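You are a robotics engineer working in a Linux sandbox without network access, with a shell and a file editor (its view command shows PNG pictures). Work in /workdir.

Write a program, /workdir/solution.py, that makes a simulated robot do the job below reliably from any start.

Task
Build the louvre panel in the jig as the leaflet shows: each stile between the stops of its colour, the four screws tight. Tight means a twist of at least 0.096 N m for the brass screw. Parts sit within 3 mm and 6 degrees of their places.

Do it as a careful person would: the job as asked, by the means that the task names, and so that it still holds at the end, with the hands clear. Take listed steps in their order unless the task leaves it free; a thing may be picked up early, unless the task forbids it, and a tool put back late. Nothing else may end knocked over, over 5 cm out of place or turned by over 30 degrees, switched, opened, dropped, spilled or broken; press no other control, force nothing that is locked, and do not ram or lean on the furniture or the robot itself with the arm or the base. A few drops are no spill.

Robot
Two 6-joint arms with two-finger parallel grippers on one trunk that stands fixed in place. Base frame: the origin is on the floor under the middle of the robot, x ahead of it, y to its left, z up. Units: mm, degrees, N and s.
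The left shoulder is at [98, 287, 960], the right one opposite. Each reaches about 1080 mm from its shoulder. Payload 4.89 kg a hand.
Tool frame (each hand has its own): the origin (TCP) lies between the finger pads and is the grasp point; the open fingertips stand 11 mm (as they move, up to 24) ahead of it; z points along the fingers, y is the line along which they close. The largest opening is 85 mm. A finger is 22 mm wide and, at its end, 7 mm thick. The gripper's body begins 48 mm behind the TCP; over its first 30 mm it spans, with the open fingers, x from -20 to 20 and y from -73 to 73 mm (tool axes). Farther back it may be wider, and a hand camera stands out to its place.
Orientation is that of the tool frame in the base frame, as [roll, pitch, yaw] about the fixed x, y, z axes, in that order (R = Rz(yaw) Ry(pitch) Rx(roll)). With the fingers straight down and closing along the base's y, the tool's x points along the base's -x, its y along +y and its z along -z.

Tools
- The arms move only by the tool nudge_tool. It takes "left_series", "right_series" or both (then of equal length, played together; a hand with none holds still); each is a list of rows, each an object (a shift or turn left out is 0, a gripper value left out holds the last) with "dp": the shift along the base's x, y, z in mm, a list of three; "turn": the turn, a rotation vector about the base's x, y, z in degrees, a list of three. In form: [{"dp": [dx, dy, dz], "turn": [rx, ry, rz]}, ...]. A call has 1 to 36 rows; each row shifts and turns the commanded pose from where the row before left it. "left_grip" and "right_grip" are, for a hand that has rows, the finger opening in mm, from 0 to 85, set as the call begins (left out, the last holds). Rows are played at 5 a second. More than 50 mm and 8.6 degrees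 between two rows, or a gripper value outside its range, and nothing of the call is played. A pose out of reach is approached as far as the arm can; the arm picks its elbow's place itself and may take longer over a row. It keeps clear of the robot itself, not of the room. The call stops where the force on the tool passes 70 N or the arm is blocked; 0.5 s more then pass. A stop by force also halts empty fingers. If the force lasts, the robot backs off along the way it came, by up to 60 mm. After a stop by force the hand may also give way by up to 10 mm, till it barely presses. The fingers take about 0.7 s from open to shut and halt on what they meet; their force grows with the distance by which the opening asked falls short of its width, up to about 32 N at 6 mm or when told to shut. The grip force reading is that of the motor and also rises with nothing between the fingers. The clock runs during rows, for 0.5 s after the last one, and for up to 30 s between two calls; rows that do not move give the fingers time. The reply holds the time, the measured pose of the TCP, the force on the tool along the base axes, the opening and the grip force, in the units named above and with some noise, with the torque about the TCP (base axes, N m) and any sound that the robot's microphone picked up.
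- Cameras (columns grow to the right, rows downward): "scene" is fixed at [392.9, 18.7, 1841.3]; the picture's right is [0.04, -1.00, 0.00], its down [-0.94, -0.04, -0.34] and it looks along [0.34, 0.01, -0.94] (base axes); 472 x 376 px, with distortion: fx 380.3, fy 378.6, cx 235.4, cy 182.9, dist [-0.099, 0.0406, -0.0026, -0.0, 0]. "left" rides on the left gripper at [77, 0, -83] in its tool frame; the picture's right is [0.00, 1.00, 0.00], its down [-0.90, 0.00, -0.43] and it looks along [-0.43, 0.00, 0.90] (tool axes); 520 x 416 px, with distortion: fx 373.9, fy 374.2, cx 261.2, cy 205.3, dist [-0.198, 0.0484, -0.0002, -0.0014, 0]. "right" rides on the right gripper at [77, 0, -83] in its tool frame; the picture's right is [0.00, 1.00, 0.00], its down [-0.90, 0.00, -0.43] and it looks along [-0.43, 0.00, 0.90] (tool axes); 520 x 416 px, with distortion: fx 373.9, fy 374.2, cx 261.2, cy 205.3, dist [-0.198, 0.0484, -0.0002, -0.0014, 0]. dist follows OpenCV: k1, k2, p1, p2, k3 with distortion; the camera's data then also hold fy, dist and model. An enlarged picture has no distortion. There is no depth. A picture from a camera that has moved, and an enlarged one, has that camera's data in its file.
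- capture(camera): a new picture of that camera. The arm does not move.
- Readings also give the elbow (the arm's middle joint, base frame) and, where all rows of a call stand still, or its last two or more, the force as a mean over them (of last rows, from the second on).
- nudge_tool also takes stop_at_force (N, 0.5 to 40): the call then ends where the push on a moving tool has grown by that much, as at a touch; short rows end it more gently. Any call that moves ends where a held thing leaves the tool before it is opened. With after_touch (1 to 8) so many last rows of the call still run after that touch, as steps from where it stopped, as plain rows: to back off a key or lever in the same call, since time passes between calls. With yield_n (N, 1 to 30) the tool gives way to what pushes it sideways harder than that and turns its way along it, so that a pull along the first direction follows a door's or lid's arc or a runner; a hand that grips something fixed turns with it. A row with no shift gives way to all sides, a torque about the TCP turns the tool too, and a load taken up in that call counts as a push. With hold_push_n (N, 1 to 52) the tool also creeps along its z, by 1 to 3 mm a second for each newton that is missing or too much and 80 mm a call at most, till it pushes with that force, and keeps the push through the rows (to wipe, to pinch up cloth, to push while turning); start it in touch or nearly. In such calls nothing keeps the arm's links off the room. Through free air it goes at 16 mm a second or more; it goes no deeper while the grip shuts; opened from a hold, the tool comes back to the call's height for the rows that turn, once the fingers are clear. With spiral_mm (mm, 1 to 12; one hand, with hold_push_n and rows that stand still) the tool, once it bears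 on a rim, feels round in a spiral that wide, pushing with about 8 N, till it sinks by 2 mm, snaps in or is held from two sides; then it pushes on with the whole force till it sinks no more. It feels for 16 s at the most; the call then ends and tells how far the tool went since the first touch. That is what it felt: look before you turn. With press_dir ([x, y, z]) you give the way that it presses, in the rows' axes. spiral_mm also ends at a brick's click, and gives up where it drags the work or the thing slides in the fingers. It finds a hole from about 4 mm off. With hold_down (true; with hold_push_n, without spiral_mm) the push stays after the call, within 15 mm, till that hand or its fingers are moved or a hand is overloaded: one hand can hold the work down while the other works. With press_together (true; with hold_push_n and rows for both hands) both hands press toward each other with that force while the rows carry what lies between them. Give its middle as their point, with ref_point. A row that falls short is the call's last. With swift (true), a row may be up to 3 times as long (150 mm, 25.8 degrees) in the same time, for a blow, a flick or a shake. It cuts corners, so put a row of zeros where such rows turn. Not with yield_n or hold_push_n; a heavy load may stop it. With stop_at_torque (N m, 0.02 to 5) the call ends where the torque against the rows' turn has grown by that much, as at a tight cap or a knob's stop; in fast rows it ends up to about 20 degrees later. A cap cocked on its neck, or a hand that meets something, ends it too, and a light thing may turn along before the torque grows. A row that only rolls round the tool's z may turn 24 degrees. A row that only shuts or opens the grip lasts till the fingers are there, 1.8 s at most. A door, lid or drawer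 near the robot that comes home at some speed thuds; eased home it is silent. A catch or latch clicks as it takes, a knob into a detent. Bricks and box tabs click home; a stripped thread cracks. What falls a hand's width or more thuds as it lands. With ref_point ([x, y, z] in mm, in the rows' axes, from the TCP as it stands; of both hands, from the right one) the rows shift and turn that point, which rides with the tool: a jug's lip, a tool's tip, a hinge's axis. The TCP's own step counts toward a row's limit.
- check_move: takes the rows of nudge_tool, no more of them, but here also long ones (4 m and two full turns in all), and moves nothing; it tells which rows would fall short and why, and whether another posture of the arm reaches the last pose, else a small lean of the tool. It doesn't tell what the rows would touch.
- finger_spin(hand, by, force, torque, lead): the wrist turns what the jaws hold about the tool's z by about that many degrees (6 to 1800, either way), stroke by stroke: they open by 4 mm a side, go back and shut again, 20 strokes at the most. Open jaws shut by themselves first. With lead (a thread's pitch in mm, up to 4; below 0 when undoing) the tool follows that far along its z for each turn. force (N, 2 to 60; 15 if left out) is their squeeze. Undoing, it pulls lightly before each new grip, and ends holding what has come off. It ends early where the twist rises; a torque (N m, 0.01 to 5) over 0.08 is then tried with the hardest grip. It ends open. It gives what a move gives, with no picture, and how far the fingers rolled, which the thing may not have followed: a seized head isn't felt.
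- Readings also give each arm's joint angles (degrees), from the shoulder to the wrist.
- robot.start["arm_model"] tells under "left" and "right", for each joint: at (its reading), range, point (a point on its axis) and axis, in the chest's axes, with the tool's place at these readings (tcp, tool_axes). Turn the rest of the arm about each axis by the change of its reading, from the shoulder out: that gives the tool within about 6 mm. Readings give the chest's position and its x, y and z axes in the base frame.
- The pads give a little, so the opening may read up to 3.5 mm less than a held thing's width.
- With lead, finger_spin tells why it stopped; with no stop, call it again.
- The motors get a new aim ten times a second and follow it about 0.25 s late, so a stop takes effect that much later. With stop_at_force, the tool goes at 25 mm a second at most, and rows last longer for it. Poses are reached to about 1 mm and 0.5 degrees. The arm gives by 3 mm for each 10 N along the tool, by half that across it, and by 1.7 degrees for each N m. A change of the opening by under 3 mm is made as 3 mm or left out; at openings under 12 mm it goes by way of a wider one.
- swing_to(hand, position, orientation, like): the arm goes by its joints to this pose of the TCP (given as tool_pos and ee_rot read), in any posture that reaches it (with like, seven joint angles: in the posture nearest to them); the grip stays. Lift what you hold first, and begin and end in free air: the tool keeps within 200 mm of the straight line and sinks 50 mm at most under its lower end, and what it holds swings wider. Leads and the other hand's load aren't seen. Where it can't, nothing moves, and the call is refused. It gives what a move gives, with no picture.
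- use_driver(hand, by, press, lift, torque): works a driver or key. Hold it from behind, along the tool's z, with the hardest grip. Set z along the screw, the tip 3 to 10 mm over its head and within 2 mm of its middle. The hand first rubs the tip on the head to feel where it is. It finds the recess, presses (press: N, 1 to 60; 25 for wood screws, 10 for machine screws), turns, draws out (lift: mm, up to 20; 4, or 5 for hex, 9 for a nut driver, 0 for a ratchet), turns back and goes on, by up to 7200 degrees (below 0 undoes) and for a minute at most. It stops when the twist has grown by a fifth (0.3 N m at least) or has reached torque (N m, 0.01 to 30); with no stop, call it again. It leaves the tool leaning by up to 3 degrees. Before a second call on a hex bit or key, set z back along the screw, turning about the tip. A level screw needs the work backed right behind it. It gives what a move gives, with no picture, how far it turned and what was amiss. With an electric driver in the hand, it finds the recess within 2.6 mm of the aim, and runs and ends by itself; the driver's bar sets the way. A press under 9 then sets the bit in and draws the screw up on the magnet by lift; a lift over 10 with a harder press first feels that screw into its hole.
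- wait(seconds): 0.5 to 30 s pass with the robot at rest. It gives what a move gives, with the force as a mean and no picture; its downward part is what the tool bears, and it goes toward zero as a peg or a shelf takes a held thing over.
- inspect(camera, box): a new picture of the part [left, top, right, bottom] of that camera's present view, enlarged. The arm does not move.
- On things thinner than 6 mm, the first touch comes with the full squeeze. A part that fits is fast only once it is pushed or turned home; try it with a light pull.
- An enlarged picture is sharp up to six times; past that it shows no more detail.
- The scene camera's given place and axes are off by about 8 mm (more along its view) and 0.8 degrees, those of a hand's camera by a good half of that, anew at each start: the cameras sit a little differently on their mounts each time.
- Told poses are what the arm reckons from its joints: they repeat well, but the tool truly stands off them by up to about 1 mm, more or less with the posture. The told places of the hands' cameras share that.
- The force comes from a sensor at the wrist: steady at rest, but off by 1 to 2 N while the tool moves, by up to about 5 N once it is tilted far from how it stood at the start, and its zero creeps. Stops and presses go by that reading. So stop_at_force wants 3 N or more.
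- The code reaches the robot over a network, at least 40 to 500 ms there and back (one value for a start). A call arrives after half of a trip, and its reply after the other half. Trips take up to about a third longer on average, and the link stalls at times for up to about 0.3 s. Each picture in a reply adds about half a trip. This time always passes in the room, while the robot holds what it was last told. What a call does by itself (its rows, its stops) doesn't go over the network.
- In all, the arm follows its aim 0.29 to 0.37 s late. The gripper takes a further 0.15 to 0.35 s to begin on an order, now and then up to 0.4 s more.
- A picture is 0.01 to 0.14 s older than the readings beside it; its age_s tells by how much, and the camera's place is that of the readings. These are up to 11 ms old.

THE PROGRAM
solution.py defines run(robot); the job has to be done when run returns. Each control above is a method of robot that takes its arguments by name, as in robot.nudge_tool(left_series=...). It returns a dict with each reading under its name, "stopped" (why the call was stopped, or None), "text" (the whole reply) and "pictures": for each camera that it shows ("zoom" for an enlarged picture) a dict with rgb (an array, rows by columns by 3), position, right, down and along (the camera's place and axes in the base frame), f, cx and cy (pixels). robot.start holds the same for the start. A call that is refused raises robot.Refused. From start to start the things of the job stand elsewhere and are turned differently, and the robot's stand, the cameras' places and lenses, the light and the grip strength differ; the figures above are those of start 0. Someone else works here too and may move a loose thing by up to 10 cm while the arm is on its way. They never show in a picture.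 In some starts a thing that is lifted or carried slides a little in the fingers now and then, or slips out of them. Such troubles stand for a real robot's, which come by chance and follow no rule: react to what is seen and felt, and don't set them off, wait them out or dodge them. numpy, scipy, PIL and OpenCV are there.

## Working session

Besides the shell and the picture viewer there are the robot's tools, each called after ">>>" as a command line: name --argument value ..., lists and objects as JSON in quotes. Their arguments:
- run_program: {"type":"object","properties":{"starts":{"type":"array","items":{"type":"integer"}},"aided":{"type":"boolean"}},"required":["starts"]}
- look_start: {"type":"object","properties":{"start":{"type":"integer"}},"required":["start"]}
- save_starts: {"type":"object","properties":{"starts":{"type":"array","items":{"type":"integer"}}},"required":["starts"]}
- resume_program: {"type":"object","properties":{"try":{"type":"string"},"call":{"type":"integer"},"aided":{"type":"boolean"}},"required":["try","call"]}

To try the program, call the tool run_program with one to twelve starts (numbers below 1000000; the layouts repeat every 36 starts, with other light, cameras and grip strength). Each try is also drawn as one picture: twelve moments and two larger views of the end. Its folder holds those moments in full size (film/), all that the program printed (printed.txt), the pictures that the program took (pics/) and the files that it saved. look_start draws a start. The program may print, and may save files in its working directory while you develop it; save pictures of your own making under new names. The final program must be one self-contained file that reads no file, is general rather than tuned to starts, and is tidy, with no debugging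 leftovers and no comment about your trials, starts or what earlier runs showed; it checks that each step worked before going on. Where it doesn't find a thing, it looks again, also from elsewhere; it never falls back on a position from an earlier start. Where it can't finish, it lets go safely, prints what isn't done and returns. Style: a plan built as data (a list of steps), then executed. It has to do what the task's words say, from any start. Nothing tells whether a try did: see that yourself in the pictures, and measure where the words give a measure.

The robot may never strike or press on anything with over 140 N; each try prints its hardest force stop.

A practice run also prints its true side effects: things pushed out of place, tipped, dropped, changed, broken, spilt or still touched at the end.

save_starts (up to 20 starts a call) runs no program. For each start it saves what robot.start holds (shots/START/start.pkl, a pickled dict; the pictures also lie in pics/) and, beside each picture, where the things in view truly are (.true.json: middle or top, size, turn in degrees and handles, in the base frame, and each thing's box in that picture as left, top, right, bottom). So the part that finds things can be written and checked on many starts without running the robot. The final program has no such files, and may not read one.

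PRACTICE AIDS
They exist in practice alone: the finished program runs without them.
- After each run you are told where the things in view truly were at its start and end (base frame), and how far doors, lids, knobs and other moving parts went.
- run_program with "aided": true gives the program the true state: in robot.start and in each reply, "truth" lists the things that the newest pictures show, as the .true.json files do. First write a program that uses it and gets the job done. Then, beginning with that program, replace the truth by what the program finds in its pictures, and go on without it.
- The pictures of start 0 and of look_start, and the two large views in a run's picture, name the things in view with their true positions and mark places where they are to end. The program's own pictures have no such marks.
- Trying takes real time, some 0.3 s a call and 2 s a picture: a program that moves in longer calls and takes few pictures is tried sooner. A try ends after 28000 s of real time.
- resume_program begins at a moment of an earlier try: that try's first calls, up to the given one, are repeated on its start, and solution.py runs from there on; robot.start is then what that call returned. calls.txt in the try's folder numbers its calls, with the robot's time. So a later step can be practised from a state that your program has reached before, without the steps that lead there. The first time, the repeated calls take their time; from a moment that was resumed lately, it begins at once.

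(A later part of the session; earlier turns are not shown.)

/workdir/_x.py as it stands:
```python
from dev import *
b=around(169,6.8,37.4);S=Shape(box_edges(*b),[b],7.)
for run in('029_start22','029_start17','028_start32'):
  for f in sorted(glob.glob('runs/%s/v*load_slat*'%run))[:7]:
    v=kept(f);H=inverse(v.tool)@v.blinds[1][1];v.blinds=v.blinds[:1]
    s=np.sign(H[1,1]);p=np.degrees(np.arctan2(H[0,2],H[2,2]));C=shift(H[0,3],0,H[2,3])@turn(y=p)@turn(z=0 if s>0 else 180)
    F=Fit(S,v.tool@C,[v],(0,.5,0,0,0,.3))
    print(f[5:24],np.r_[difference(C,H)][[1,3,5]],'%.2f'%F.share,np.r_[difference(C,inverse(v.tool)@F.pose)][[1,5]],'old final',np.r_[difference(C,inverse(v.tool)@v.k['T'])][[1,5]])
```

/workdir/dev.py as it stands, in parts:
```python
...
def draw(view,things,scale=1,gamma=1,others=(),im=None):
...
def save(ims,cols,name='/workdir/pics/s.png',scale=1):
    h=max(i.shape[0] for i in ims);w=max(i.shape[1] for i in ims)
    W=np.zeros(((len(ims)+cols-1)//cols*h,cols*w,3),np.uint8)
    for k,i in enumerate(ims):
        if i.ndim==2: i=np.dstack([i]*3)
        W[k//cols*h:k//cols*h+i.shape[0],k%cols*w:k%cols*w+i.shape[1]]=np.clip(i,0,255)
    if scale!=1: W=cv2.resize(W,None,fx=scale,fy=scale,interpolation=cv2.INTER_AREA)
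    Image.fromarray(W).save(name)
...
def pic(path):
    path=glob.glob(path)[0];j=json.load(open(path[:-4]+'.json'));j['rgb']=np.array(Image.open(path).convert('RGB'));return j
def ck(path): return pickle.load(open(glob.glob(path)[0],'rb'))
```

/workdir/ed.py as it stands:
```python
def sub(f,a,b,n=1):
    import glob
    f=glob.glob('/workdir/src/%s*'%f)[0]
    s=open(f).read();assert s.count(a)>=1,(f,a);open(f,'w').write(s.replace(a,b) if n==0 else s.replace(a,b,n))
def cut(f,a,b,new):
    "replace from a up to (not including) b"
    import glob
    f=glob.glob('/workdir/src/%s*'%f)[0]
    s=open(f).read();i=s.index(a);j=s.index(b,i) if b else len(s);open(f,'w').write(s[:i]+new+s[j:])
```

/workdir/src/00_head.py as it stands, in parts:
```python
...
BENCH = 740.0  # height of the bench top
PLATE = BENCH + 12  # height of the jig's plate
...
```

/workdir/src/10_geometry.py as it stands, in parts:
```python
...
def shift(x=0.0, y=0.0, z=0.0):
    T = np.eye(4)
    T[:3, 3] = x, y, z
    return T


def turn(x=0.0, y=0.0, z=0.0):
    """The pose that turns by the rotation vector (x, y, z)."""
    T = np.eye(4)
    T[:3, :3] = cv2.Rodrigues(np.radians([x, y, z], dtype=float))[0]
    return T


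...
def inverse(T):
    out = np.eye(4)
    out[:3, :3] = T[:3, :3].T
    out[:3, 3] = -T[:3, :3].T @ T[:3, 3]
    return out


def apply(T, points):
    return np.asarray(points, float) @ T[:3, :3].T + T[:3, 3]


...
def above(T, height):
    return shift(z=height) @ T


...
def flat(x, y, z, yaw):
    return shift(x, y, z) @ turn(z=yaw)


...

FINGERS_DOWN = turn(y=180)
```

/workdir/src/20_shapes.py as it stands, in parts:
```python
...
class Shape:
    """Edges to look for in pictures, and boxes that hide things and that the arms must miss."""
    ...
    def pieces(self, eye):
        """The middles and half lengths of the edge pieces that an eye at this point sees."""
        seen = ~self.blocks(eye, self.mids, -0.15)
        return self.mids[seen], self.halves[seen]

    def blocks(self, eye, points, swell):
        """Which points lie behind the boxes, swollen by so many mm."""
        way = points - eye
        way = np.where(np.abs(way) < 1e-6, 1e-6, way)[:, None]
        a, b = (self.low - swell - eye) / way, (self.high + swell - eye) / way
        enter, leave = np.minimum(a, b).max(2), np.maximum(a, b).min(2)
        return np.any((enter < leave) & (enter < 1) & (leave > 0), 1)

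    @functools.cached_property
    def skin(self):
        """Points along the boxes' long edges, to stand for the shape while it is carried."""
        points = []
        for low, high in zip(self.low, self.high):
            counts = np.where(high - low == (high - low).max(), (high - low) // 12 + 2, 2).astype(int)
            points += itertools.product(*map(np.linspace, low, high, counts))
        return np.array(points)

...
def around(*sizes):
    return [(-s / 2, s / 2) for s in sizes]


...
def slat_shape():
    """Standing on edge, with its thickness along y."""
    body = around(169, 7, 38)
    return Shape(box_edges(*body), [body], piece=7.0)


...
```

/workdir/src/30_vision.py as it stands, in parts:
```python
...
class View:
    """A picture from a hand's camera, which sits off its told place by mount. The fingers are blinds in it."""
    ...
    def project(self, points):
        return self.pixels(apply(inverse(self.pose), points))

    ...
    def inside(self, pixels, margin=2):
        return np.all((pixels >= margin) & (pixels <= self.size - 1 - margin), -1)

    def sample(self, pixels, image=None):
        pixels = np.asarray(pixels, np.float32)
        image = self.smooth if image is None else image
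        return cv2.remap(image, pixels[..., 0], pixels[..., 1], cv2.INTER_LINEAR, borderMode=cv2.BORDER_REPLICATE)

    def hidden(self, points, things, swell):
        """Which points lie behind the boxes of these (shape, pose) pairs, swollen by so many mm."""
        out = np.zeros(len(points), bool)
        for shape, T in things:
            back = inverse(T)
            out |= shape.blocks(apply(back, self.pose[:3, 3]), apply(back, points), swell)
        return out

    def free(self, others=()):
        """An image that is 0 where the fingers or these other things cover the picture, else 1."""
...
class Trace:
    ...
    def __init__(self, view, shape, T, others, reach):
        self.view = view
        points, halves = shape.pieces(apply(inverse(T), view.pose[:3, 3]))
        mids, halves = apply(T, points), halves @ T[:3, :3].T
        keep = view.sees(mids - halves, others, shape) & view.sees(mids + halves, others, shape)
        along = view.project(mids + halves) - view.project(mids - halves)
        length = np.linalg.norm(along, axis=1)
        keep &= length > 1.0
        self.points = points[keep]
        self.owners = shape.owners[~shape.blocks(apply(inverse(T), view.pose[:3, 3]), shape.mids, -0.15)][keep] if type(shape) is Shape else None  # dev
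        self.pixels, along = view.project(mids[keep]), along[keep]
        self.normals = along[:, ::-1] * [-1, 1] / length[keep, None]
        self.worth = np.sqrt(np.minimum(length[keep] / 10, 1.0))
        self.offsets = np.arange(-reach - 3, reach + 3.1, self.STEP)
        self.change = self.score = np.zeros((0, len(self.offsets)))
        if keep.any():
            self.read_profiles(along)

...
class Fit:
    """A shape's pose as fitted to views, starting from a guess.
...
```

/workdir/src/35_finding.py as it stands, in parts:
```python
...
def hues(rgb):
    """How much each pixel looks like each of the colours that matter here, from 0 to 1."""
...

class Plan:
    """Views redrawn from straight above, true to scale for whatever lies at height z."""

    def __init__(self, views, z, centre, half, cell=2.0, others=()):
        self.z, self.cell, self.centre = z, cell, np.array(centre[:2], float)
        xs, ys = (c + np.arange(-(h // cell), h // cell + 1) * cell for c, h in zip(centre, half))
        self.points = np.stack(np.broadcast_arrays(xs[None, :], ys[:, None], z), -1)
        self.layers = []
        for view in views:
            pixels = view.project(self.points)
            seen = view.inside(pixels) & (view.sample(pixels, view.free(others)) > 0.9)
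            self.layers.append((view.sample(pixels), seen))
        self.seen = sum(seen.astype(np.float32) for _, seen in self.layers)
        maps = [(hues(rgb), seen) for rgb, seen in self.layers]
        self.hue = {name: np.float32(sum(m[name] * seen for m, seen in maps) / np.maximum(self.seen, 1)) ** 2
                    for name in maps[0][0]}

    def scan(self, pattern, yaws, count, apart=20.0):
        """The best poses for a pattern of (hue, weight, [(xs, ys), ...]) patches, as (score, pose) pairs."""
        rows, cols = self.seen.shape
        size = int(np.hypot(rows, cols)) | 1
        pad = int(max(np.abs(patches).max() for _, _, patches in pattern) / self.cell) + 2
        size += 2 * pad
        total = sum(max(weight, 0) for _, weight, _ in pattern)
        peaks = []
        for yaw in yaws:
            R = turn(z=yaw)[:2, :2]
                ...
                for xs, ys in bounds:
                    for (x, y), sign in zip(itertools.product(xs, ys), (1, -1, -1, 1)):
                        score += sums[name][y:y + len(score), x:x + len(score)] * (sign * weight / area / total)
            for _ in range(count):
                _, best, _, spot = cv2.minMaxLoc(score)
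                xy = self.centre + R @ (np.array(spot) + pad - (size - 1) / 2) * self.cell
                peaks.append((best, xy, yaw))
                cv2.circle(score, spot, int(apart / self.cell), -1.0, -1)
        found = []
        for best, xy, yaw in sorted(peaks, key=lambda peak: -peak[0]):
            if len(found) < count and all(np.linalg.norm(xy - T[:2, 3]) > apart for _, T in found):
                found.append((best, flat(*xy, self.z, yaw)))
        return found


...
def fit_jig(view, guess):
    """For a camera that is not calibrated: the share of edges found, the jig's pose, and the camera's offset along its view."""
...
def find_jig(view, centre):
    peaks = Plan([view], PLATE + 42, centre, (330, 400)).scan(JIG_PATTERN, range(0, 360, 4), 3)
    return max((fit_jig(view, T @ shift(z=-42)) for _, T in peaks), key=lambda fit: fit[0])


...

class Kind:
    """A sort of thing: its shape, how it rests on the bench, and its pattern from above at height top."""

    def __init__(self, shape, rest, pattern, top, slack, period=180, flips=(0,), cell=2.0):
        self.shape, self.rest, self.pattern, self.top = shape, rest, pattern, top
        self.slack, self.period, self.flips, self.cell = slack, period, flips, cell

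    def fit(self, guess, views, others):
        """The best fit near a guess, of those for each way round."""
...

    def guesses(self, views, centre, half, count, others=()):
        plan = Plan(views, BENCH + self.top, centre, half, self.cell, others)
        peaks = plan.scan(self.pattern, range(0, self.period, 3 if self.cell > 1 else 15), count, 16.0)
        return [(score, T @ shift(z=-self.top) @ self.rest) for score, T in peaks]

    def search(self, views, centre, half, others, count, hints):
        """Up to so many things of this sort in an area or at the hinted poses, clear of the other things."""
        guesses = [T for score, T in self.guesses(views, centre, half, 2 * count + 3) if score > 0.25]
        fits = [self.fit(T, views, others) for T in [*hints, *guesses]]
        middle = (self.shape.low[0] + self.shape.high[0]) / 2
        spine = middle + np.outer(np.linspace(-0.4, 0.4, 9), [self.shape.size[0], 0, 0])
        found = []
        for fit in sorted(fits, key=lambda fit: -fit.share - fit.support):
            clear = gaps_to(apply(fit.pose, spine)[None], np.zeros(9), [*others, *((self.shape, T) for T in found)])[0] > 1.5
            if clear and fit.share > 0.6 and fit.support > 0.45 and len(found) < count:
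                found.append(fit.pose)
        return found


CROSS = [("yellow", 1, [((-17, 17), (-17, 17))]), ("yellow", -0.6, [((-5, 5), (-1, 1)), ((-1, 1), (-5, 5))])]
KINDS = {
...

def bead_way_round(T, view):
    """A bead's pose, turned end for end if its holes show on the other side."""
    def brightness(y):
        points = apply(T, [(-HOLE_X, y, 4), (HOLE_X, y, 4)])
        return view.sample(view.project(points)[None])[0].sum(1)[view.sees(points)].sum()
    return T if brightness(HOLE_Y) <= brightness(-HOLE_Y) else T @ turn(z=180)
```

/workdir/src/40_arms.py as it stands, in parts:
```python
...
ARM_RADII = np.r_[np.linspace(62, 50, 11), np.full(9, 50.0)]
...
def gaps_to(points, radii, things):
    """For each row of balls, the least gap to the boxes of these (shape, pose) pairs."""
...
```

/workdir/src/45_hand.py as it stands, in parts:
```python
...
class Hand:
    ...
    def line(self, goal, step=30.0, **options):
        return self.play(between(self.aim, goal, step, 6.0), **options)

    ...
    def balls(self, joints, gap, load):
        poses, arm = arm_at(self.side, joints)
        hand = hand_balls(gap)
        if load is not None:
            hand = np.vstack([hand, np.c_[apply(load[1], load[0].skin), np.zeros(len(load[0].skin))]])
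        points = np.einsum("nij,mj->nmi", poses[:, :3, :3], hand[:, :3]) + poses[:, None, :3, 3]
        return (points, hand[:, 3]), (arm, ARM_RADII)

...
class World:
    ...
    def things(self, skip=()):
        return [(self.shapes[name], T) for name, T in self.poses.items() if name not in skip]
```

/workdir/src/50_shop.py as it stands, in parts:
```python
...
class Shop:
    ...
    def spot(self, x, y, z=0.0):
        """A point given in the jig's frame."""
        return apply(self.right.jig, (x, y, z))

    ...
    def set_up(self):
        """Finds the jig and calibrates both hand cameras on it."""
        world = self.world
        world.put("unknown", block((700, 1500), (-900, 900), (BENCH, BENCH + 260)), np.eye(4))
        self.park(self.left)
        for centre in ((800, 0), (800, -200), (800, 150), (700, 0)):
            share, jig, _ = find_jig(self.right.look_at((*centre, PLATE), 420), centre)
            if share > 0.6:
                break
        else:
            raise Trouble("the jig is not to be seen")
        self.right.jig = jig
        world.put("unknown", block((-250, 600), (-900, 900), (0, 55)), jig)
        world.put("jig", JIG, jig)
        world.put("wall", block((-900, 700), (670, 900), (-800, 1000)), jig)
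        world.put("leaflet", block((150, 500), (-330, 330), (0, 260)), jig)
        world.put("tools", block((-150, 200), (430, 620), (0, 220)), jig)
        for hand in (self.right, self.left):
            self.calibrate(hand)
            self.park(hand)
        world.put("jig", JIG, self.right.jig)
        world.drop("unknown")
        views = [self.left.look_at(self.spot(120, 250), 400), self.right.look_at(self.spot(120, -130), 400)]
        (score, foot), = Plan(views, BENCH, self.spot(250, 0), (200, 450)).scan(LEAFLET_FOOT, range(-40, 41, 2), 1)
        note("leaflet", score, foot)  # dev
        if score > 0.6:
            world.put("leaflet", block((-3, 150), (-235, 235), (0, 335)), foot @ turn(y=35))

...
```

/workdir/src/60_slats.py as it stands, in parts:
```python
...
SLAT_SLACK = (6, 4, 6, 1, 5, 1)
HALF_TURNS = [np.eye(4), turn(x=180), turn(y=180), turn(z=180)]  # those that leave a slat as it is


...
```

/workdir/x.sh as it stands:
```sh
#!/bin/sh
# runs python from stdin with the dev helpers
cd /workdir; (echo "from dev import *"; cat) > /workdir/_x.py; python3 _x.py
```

```bash
cd /workdir && cp -r src src_ctx5 && cat > /tmp/e.py <<'E'
from ed import *
# shapes
cut('20','    def blocks(self','    @functools.cached_property','''    def meets(self, eye, points, swell=0.0):
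        """At what share of the way from the eye to each point the boxes, swollen by so many mm, are met; else 1."""
        way = points - eye
        way = np.where(np.abs(way) < 1e-6, 1e-6, way)[:, None]
        a, b = (self.low - swell - eye) / way, (self.high + swell - eye) / way
        enter, leave = np.minimum(a, b).max(2), np.maximum(a, b).min(2)
        return np.where((enter < leave) & (leave > 0), enter, 1.0).min(1, initial=1.0)

''')
sub('20','seen = ~self.blocks(eye, self.mids, -0.15)','seen = self.meets(eye, self.mids, -0.15) == 1')
sub('20','around(169, 7, 38)','around(169, 6.8, 37.4)')
sub('30','out |= shape.blocks(apply(back, self.pose[:3, 3]), apply(back, points), swell)','out |= shape.meets(apply(back, self.pose[:3, 3]), apply(back, points), swell) < 1')
sub('30','shape.owners[~shape.blocks(apply(inverse(T), view.pose[:3, 3]), shape.mids, -0.15)]','shape.owners[shape.meets(apply(inverse(T), view.pose[:3, 3]), shape.mids, -0.15) == 1]')
sub('10','FINGERS_DOWN = turn(y=180)','''def upright(T):
    """The turn about a bar's length that brings the face that is now uppermost to its top."""
    return max((turn(x=roll) for roll in (0, 90, 180, 270)), key=lambda R: (T @ R)[2, 2])


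def spread_out(poses, points):
    """The same points, as each of these poses places them."""
    return np.einsum("nij,mj->nmi", poses[:, :3, :3], points) + poses[:, None, :3, 3]


FINGERS_DOWN = turn(y=180)
HALF_TURNS = [np.eye(4), turn(z=180), turn(x=180), turn(y=180)]''')
sub('60','HALF_TURNS = [np.eye(4), turn(x=180), turn(y=180), turn(z=180)]  # those that leave a slat as it is\n','')
sub('45','points = np.einsum("nij,mj->nmi", poses[:, :3, :3], hand[:, :3]) + poses[:, None, :3, 3]\n        return (points, hand[:, 3]), (arm, ARM_RADII)','return (spread_out(poses, hand[:, :3]), hand[:, 3]), (arm, ARM_RADII)')
# plan over a relief
cut('35','class Plan:','        self.layers = []','''class Relief:
    """The height of the known things' tops, or of the bench, over an area."""

    def __init__(self, things, centre, reach, swell=0.0):
        self.corner, steps = np.array(centre[:2]) - reach, np.arange(0, 2 * reach + 2, 2.0)
        floor = np.stack(np.broadcast_arrays(self.corner[0] + steps[:, None], self.corner[1] + steps, BENCH), -1)
        eye, shares = np.array([*centre[:2], 1e6]), np.ones(len(steps) ** 2)
        for shape, T in things:
            back = inverse(T)
            shares = np.minimum(shares, shape.meets(apply(back, eye), apply(back, floor.reshape(-1, 3))))
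        self.heights = np.float32(eye[2] + shares * (BENCH - eye[2])).reshape(len(steps), -1)
        self.heights = cv2.dilate(self.heights, cv2.getStructuringElement(cv2.MORPH_ELLIPSE, (int(swell) | 1,) * 2))

    def __call__(self, points):
        cells = np.clip(np.round((points[..., :2] - self.corner) / 2), 0, len(self.heights) - 1).astype(int)
        return self.heights[cells[..., 0], cells[..., 1]]


def level_bench(points):
    return np.full(points.shape[:-1], BENCH)


class Plan:
    """Views redrawn from straight above, true to scale for whatever lies so high over the ground."""

    def __init__(self, views, height, centre, half, cell=2.0, others=(), ground=level_bench):
        self.ground, self.cell, self.centre = ground, cell, np.array(centre[:2], float)
        xs, ys = (c + np.arange(-(h // cell), h // cell + 1) * cell for c, h in zip(centre, half))
        spots = np.stack(np.meshgrid(xs, ys), -1)
        self.points = np.dstack([spots, ground(spots) + height])
''')
cut('35','        self.layers = []','    def scan(','''        layers = []
        for view in views:
            pixels = view.project(self.points)
            seen = view.inside(pixels) & (view.sample(pixels, view.free(others)) > 0.9)
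            layers.append((hues(view.sample(pixels)), seen))
        self.seen = sum(seen.astype(np.float32) for _, seen in layers)
        self.hue = {name: np.float32(sum(maps[name] * seen for maps, seen in layers) / np.maximum(self.seen, 1)) ** 2
                    for name in layers[0][0]}

    def at(self, hue, points):
        cells = np.round((points[..., :2] - self.points[0, 0, :2]) / self.cell).astype(int)
        return self.hue[hue][tuple(np.clip(cells[..., 1 - k], 0, self.seen.shape[k] - 1) for k in (0, 1))]

''')
sub('35','"""The best poses for a pattern','"""The best poses on the ground for a pattern')
sub('35','flat(*xy, self.z, yaw)','flat(*xy, self.ground(xy), yaw)')
sub('35','Plan([view], PLATE + 42, centre','Plan([view], PLATE + 42 - BENCH, centre')
sub('35','fit_jig(view, T @ shift(z=-42))','fit_jig(view, above(T, PLATE - BENCH))')
cut('35','    def guesses(','    def search(','''    def guesses(self, views, centre, half, count, others=(), ground=level_bench):
        plan = Plan(views, self.top, centre, half, self.cell, others, ground)
        peaks = plan.scan(self.pattern, range(0, self.period, 3 if self.cell > 1 else 15), count, 16.0)
        return [(score, T @ self.rest) for score, T in peaks]

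''')
cut('35','        middle = (self.shape.low[0]','            if clear and','''        found = []
        for fit in sorted(fits, key=lambda fit: -fit.share - fit.support):
            clear = lies_clear(self.shape, fit.pose, [*others, *((self.shape, T) for T in found)])
''')
sub('35','class Kind:','''def lies_clear(shape, T, things):
    """Whether the middle line of a shape at this pose stays outside these things."""
    spine = (shape.low[0] + shape.high[0]) / 2 + np.outer(np.linspace(-0.4, 0.4, 9), [shape.size[0], 0, 0])
    return gaps_to(apply(T, spine)[None], np.zeros(9), things)[0] > 1.0


class Kind:''')
sub('35','''def bead_way_round(''','''def resting_poses(size, things, centre, reach=126):
    """Poses all round a point in which a bar of this size would rest on the things, and points along its middle line."""
    length, width, height = size
    steps, marks = np.arange(-reach, reach + 1, 7.0), np.linspace(-0.47, 0.47, 16) * length
    x, y, yaw = (a.ravel() for a in np.meshgrid(centre[0] + steps, centre[1] + steps, np.radians(np.arange(0, 180, 5))))
    poses = np.tile(np.eye(4), (len(x), 1, 1))
    poses[:, :2, 3], poses[:, :2, 0] = np.c_[x, y], np.c_[np.cos(yaw), np.sin(yaw)]
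    ground = Relief(things, centre, reach + length / 2, max(width / 2 - 6, 0))(spread_out(poses, np.outer(marks, (1, 0, 0))))
    grades = (ground[:, None, 8:] - ground[:, :8, None]) / (marks[8:] - marks[:8, None])
    middles = (ground[:, :8, None] - grades * marks[:8, None]).reshape(len(x), -1)
    best = np.arange(len(x)), middles.argmax(1)
    poses[:, :3, :3] = Rotation.from_euler("yz", np.c_[-np.arctan(grades.reshape(len(x), -1)[best]), yaw]).as_matrix()
    poses[:, 2, 3] = middles[best] + height / 2
    return poses, spread_out(poses, np.outer(marks, (1, 0, 0)))


def find_fallen(shape, hue, views, centre, things, alike):
    """The pose of a bar of this hue that lies anyhow near a point, or None. Things that are alike in hue are known already."""
    fits = []
    for R in (np.eye(4), turn(x=90)):
        size = np.abs(shape.size @ R[:3, :3])
        poses, lines = resting_poses(size, things, centre)
        scores = np.zeros(len(poses))
        for view in views:
            signs = view.free() * (hues(view.rgb)[hue] * (1.1 + 0.9 * view.free(alike)) - 1)
            pixels = view.project(lines).reshape(-1, 37 * 16, 2)
            signs = view.sample(pixels, cv2.GaussianBlur(signs, (0, 0), 1 + size[1] / 5)) * view.inside(pixels)
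            scores += signs.reshape(len(poses), -1).sum(1)
        for _ in range(5):
            k = scores.argmax()
            first = max((Fit(shape, poses[k] @ R @ shift(z=0) @ turn(x=roll), views, FALLEN_SLACK, things) for roll in (0, -22, 22)),
                        key=lambda fit: fit.score)
            fits += [Fit(shape, first.pose @ half, views, FALLEN_SLACK / 2, things) for half in HALF_TURNS]
            note("  fallen", scores[k] / 16 / len(views), poses[k] @ R, first.share, *[fit.score for fit in fits[-4:]])  # dev
            scores[np.linalg.norm(lines - lines[k], axis=2).max(1) < 22] = -np.inf
    fits = [fit for fit in fits if fit.share > 0.55 and lies_clear(shape, fit.pose, things)]
    return max(fits, key=lambda fit: fit.score).pose if fits else None


def bead_way_round(''')
sub('35','@ R @ shift(z=0) @ turn','@ R @ turn')
sub('35','CROSS = [','FALLEN_SLACK = np.array([10, 8, 8, 12, 4, 4])\nCROSS = [')
sub('50','Plan(views, BENCH, self.spot(250, 0)','Plan(views, 0, self.spot(250, 0)')
E
python3 /tmp/e.py && cat > /tmp/ff.py <<'E'
def world_at(path):
    d=ck(path);W={}
    for k,T in d['poses'].items():
        v=d['shapes'][k]
        if isinstance(v,str): s=eval(v)
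        else: s=Shape.__new__(Shape);s.__dict__.update(v)
        W[k]=(s,T)
    return W
def note(*a):
    print(*[('<%s r%s>'%(x[:3,3].round(1),Rotation.from_matrix(x[:3,:3]).as_euler('xyz',degrees=True).round(1)) if isinstance(x,np.ndarray) and x.shape==(4,4) else '%.2f'%x if isinstance(x,(float,np.floating)) else x) for x in a])
E
cat /tmp/ff.py >> dev.py; ls runs/028_start21/v01[56]* runs/029_start17/v05[12]*; ls runs/029_start17/pics | sed -n '190,200p'
```

```text
runs/028_start21/v0165_survey.pkl
runs/029_start17/v0518_survey.pkl
runs/029_start17/v0529_survey.pkl
597_left.png
601_left.json
601_left.png
607_left.json
607_left.png
610_left.json
610_left.png
613_left.json
613_left.png
622_left.json
622_left.png
```

```bash
cd /workdir && cat >> dev.py <<'E'
def views_of(run,ckn,side,a,b,gap=85):
    h=ck('runs/%s/ck_%02d.pkl'%(run,ckn))['hands'][side]
    fs=[f for f in sorted(glob.glob('runs/%s/pics/*_%s.png'%(run,side))) if a<=int(os.path.basename(f).split('_')[0])<=b]
    return [View(pic(f),gap,h['mount'],h['tint']) for f in fs]
E
./x.sh <<'E'
ims=[]
for run,n,a,b,name,c in(('028_start21',6,156,166,'rail 2',(780,-560)),('029_start17',14,508,519,'bead 2',(770,-190))):
    V=views_of(run,n,'right',a,b);W=world_at('runs/%s/ck_%02d.pkl'%(run,n));shape=W.pop(name)[0]
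    things=[v for k,v in W.items() if k not in('bench','wall','leaflet')];alike=[v for k,v in W.items() if k[:4] in('red ','blue','rail','bead')]
    t=time.time();T=find_fallen(shape,'brown',V,c,things,alike);note(len(V),time.time()-t,T)
    ims+=[draw(v,[(shape,T)]) for v in V[-3:]]
save(ims,3)
E
grep -iE "rail|bead" runs/028_start21/printed.txt | tail -3 | cut -c1-200
```

```text
  fallen 0.00 <[ 654. -686.  758.] r[0. 0. 0.]> 0.00 -inf -inf -inf -inf
  fallen 0.00 <[ 654. -686.  758.] r[ 0.  0. 20.]> 0.00 -inf -inf -inf -inf
  fallen 0.00 <[ 654. -686.  758.] r[ 0.  0. 40.]> 0.00 -inf -inf -inf -inf
  fallen 0.00 <[ 654. -686.  758.] r[ 0.  0. 60.]> 0.00 -inf -inf -inf -inf
  fallen 0.00 <[ 654. -686.  758.] r[ 0.  0. 80.]> 0.00 -inf -inf -inf -inf
  fallen 0.00 <[ 654. -686.  755.] r[90.  0.  0.]> 0.00 -inf -inf -inf -inf
  fallen 0.00 <[ 654. -686.  755.] r[90.  0. 20.]> 0.00 -inf -inf -inf -inf
  fallen 0.00 <[ 654. -686.  755.] r[90.  0. 40.]> 0.00 -inf -inf -inf -inf
  fallen 0.00 <[ 654. -686.  755.] r[90.  0. 60.]> 0.00 -inf -inf -inf -inf
  fallen 0.00 <[ 654. -686.  755.] r[90.  0. 80.]> 0.00 -inf -inf -inf -inf
1 1.40 None
fit the right rail: the rail 2 is not to be seen
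[209 366] TROUBLE fit the right rail the rail 2 is not to be seen None None
[211 371] FAILED 6 fit the right railTraceback (most recent call last):
  File "/workdir/_x.py", line 7, in <module>
    ims+=[draw(v,[(shape,T)]) for v in V[-3:]]
          ~~~~^^^^^^^^^^^^^^^
  File "/workdir/dev.py", line 9, in draw
    m,h=shape.pieces(apply(inverse(T),view.pose[:3,3]));m=apply(T,m);h=h@T[:3,:3].T
                           ~~~~~~~^^^
  File "/workdir/src/10_geometry.py", line 26, in inverse
    out[:3, :3] = T[:3, :3].T
                  ~^^^^^^^^
TypeError: 'NoneType' object is not subscriptable
```

View /workdir/pics/s.png

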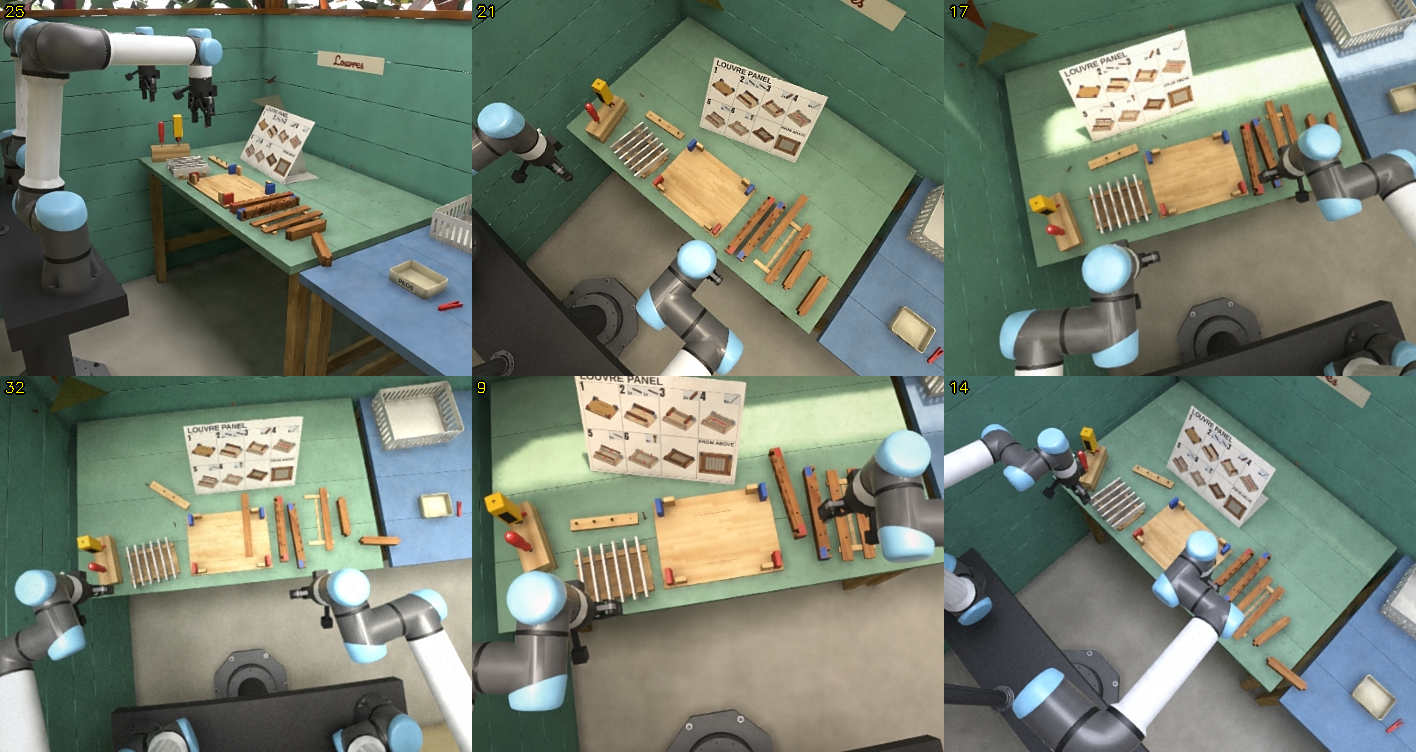

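```bash
cd /workdir && ls runs/028_start21/pics | grep png | tail -16 | tr '\n' ' '; grep -n capture runs/028_start21/calls.txt | tail -14 | cut -d: -f1 | tr '\n' ' '; echo; ls runs/029_start17/pics | grep png | awk -F_ '$1>440 && $1<540' | tr '\n' ' '; grep -n capture runs/029_start17/calls.txt | cut -d: -f1 | awk '$1>490 && $1<540'| tr '\n' ' '
```

```text
177_right.png 191_right.png 194_right.png 198_right.png 203_right.png 206_right.png 210_right.png 215_right.png 218_right.png 222_right.png 227_right.png 230_right.png 234_right.png 239_right.png 242_right.png 245_right.png 162 165 170 173 176 181 184 187 192 195 198 203 206 209 
454_right.png 459_left.png 462_left.png 472_right.png 484_left.png 486_right.png 499_right.png 503_right.png 506_right.png 515_right.png 518_right.png 522_right.png 525_right.png 528_right.png 538_right.png 494 498 501 512 515 518 523 526 529 536 
```

```bash
cd /workdir && cat >> dev.py <<'E'
def views_of(run,ckn,side,a,b,gap=85):
    "hand pictures between two call numbers (full runs only)"
    h=ck('runs/%s/ck_%02d.pkl'%(run,ckn))['hands'][side]
    calls=[int(l.split()[0]) for l in open('runs/%s/calls.txt'%run) if 'capture' in l]
    fs=sorted(f for f in glob.glob('runs/%s/pics/*.png'%run) if not os.path.basename(f).startswith('000'))
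    fs=fs[-len(calls):]
    return [View(pic(f),gap,h['mount'],h['tint']) for c,f in zip(calls,fs) if a<=c<=b and side in f]
E
./x.sh <<'E'
ims=[]
for run,n,a,b,name,c in(('028_start21',6,156,166,'rail 2',(780,-560)),('029_start17',14,508,519,'bead 2',(770,-190))):
    V=views_of(run,n,'right',a,b);W=world_at('runs/%s/ck_%02d.pkl'%(run,n));shape=W.pop(name)[0]
    things=[v for k,v in W.items() if k not in('bench','wall','leaflet')];alike=[v for k,v in W.items() if k[:4] in('red ','blue','rail','bead')]
    t=time.time();T=find_fallen(shape,'brown',V,c,things,alike);note(len(V),time.time()-t,T)
    ims+=[draw(v,[(shape,T)]) for v in V[-3:]]
save(ims,3)
E
```

```text
  fallen 0.58 <[ 801. -553.  758.] r[ 0.  0. 10.]> 0.62 24.37 24.34 23.72 23.66
  fallen 0.54 <[ 801.  -546.   767.3] r[-0.  -6.7 15. ]> 0.51 16.14 17.32 22.06 22.03
  fallen 0.53 <[ 822. -546.  758.] r[ 0.  0. 10.]> 0.58 17.20 17.30 21.24 21.23
  fallen 0.50 <[ 780. -553.  758.] r[ 0.  0. 15.]> 0.58 13.97 13.98 17.71 17.72
  fallen 0.46 <[ 822.  -539.   770.7] r[ 0.  -9.1 20. ]> 0.47 -8.50 -8.48 -7.50 -7.67
  fallen 0.56 <[ 801. -553.  755.] r[90.  0. 10.]> 0.97 75.01 75.00 74.31 74.31
  fallen 0.54 <[ 808.  -546.   765.7] r[90.  -7.7 15. ]> 0.98 75.05 75.06 74.19 74.21
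  fallen 0.51 <[ 822. -546.  755.] r[90.  0. 10.]> 0.96 75.02 75.01 74.28 74.29
  fallen 0.47 <[ 780. -553.  755.] r[90.  0. 15.]> 0.81 44.69 44.55 45.48 45.48
  fallen 0.43 <[ 794.  -546.   767.7] r[90.  -9.1 25. ]> 0.40 -13.41 -13.05 -17.00 -17.04
3 3.42 <[ 808.4 -549.9  754.9] r[ -90.    -0.2 -167.2]>
  fallen 0.43 <[ 791. -197.  789.] r[  0.  -19.5  60. ]> 0.90 167.55 143.37 154.30 154.34
  fallen 0.38 <[ 777. -211.  784.] r[  0.  -17.5  65. ]> 0.77 109.65 104.76 115.09 115.14
  fallen 0.34 <[ 798.  -183.   792.6] r[ 0.  -3.8 60. ]> 0.52 13.48 11.30 33.97 34.54
  fallen 0.32 <[ 798. -204.  784.] r[ -0.  -17.5  55. ]> 0.68 167.03 143.26 154.38 154.38
  fallen 0.32 <[ 770. -232.  780.] r[  0.  -15.8  65. ]> 0.74 100.93 97.57 106.66 106.66
  fallen 0.51 <[ 791. -190.  800.] r[ 90.  -19.5  65. ]> 0.52 6.93 5.65 6.50 1.93
  fallen 0.47 <[ 791. -204.  795.] r[ 90.  -17.5  60. ]> 0.49 -8.15 -8.18 -8.05 -12.48
  fallen 0.46 <[ 777. -211.  791.] r[ 90.  -15.8  65. ]> 0.49 6.26 6.14 8.95 7.37
  fallen 0.40 <[ 805. -183.  800.] r[ 90.  -19.5  60. ]> 0.45 -22.69 -21.12 -25.66 -23.86
  fallen 0.39 <[ 770.  -232.   787.7] r[ 90.  -14.5  65. ]> 0.46 -15.39 -13.63 -12.57 -12.27
3 4.59 <[ 790.1 -196.3  787.2] r[  9.7 -17.9  62.7]>
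```

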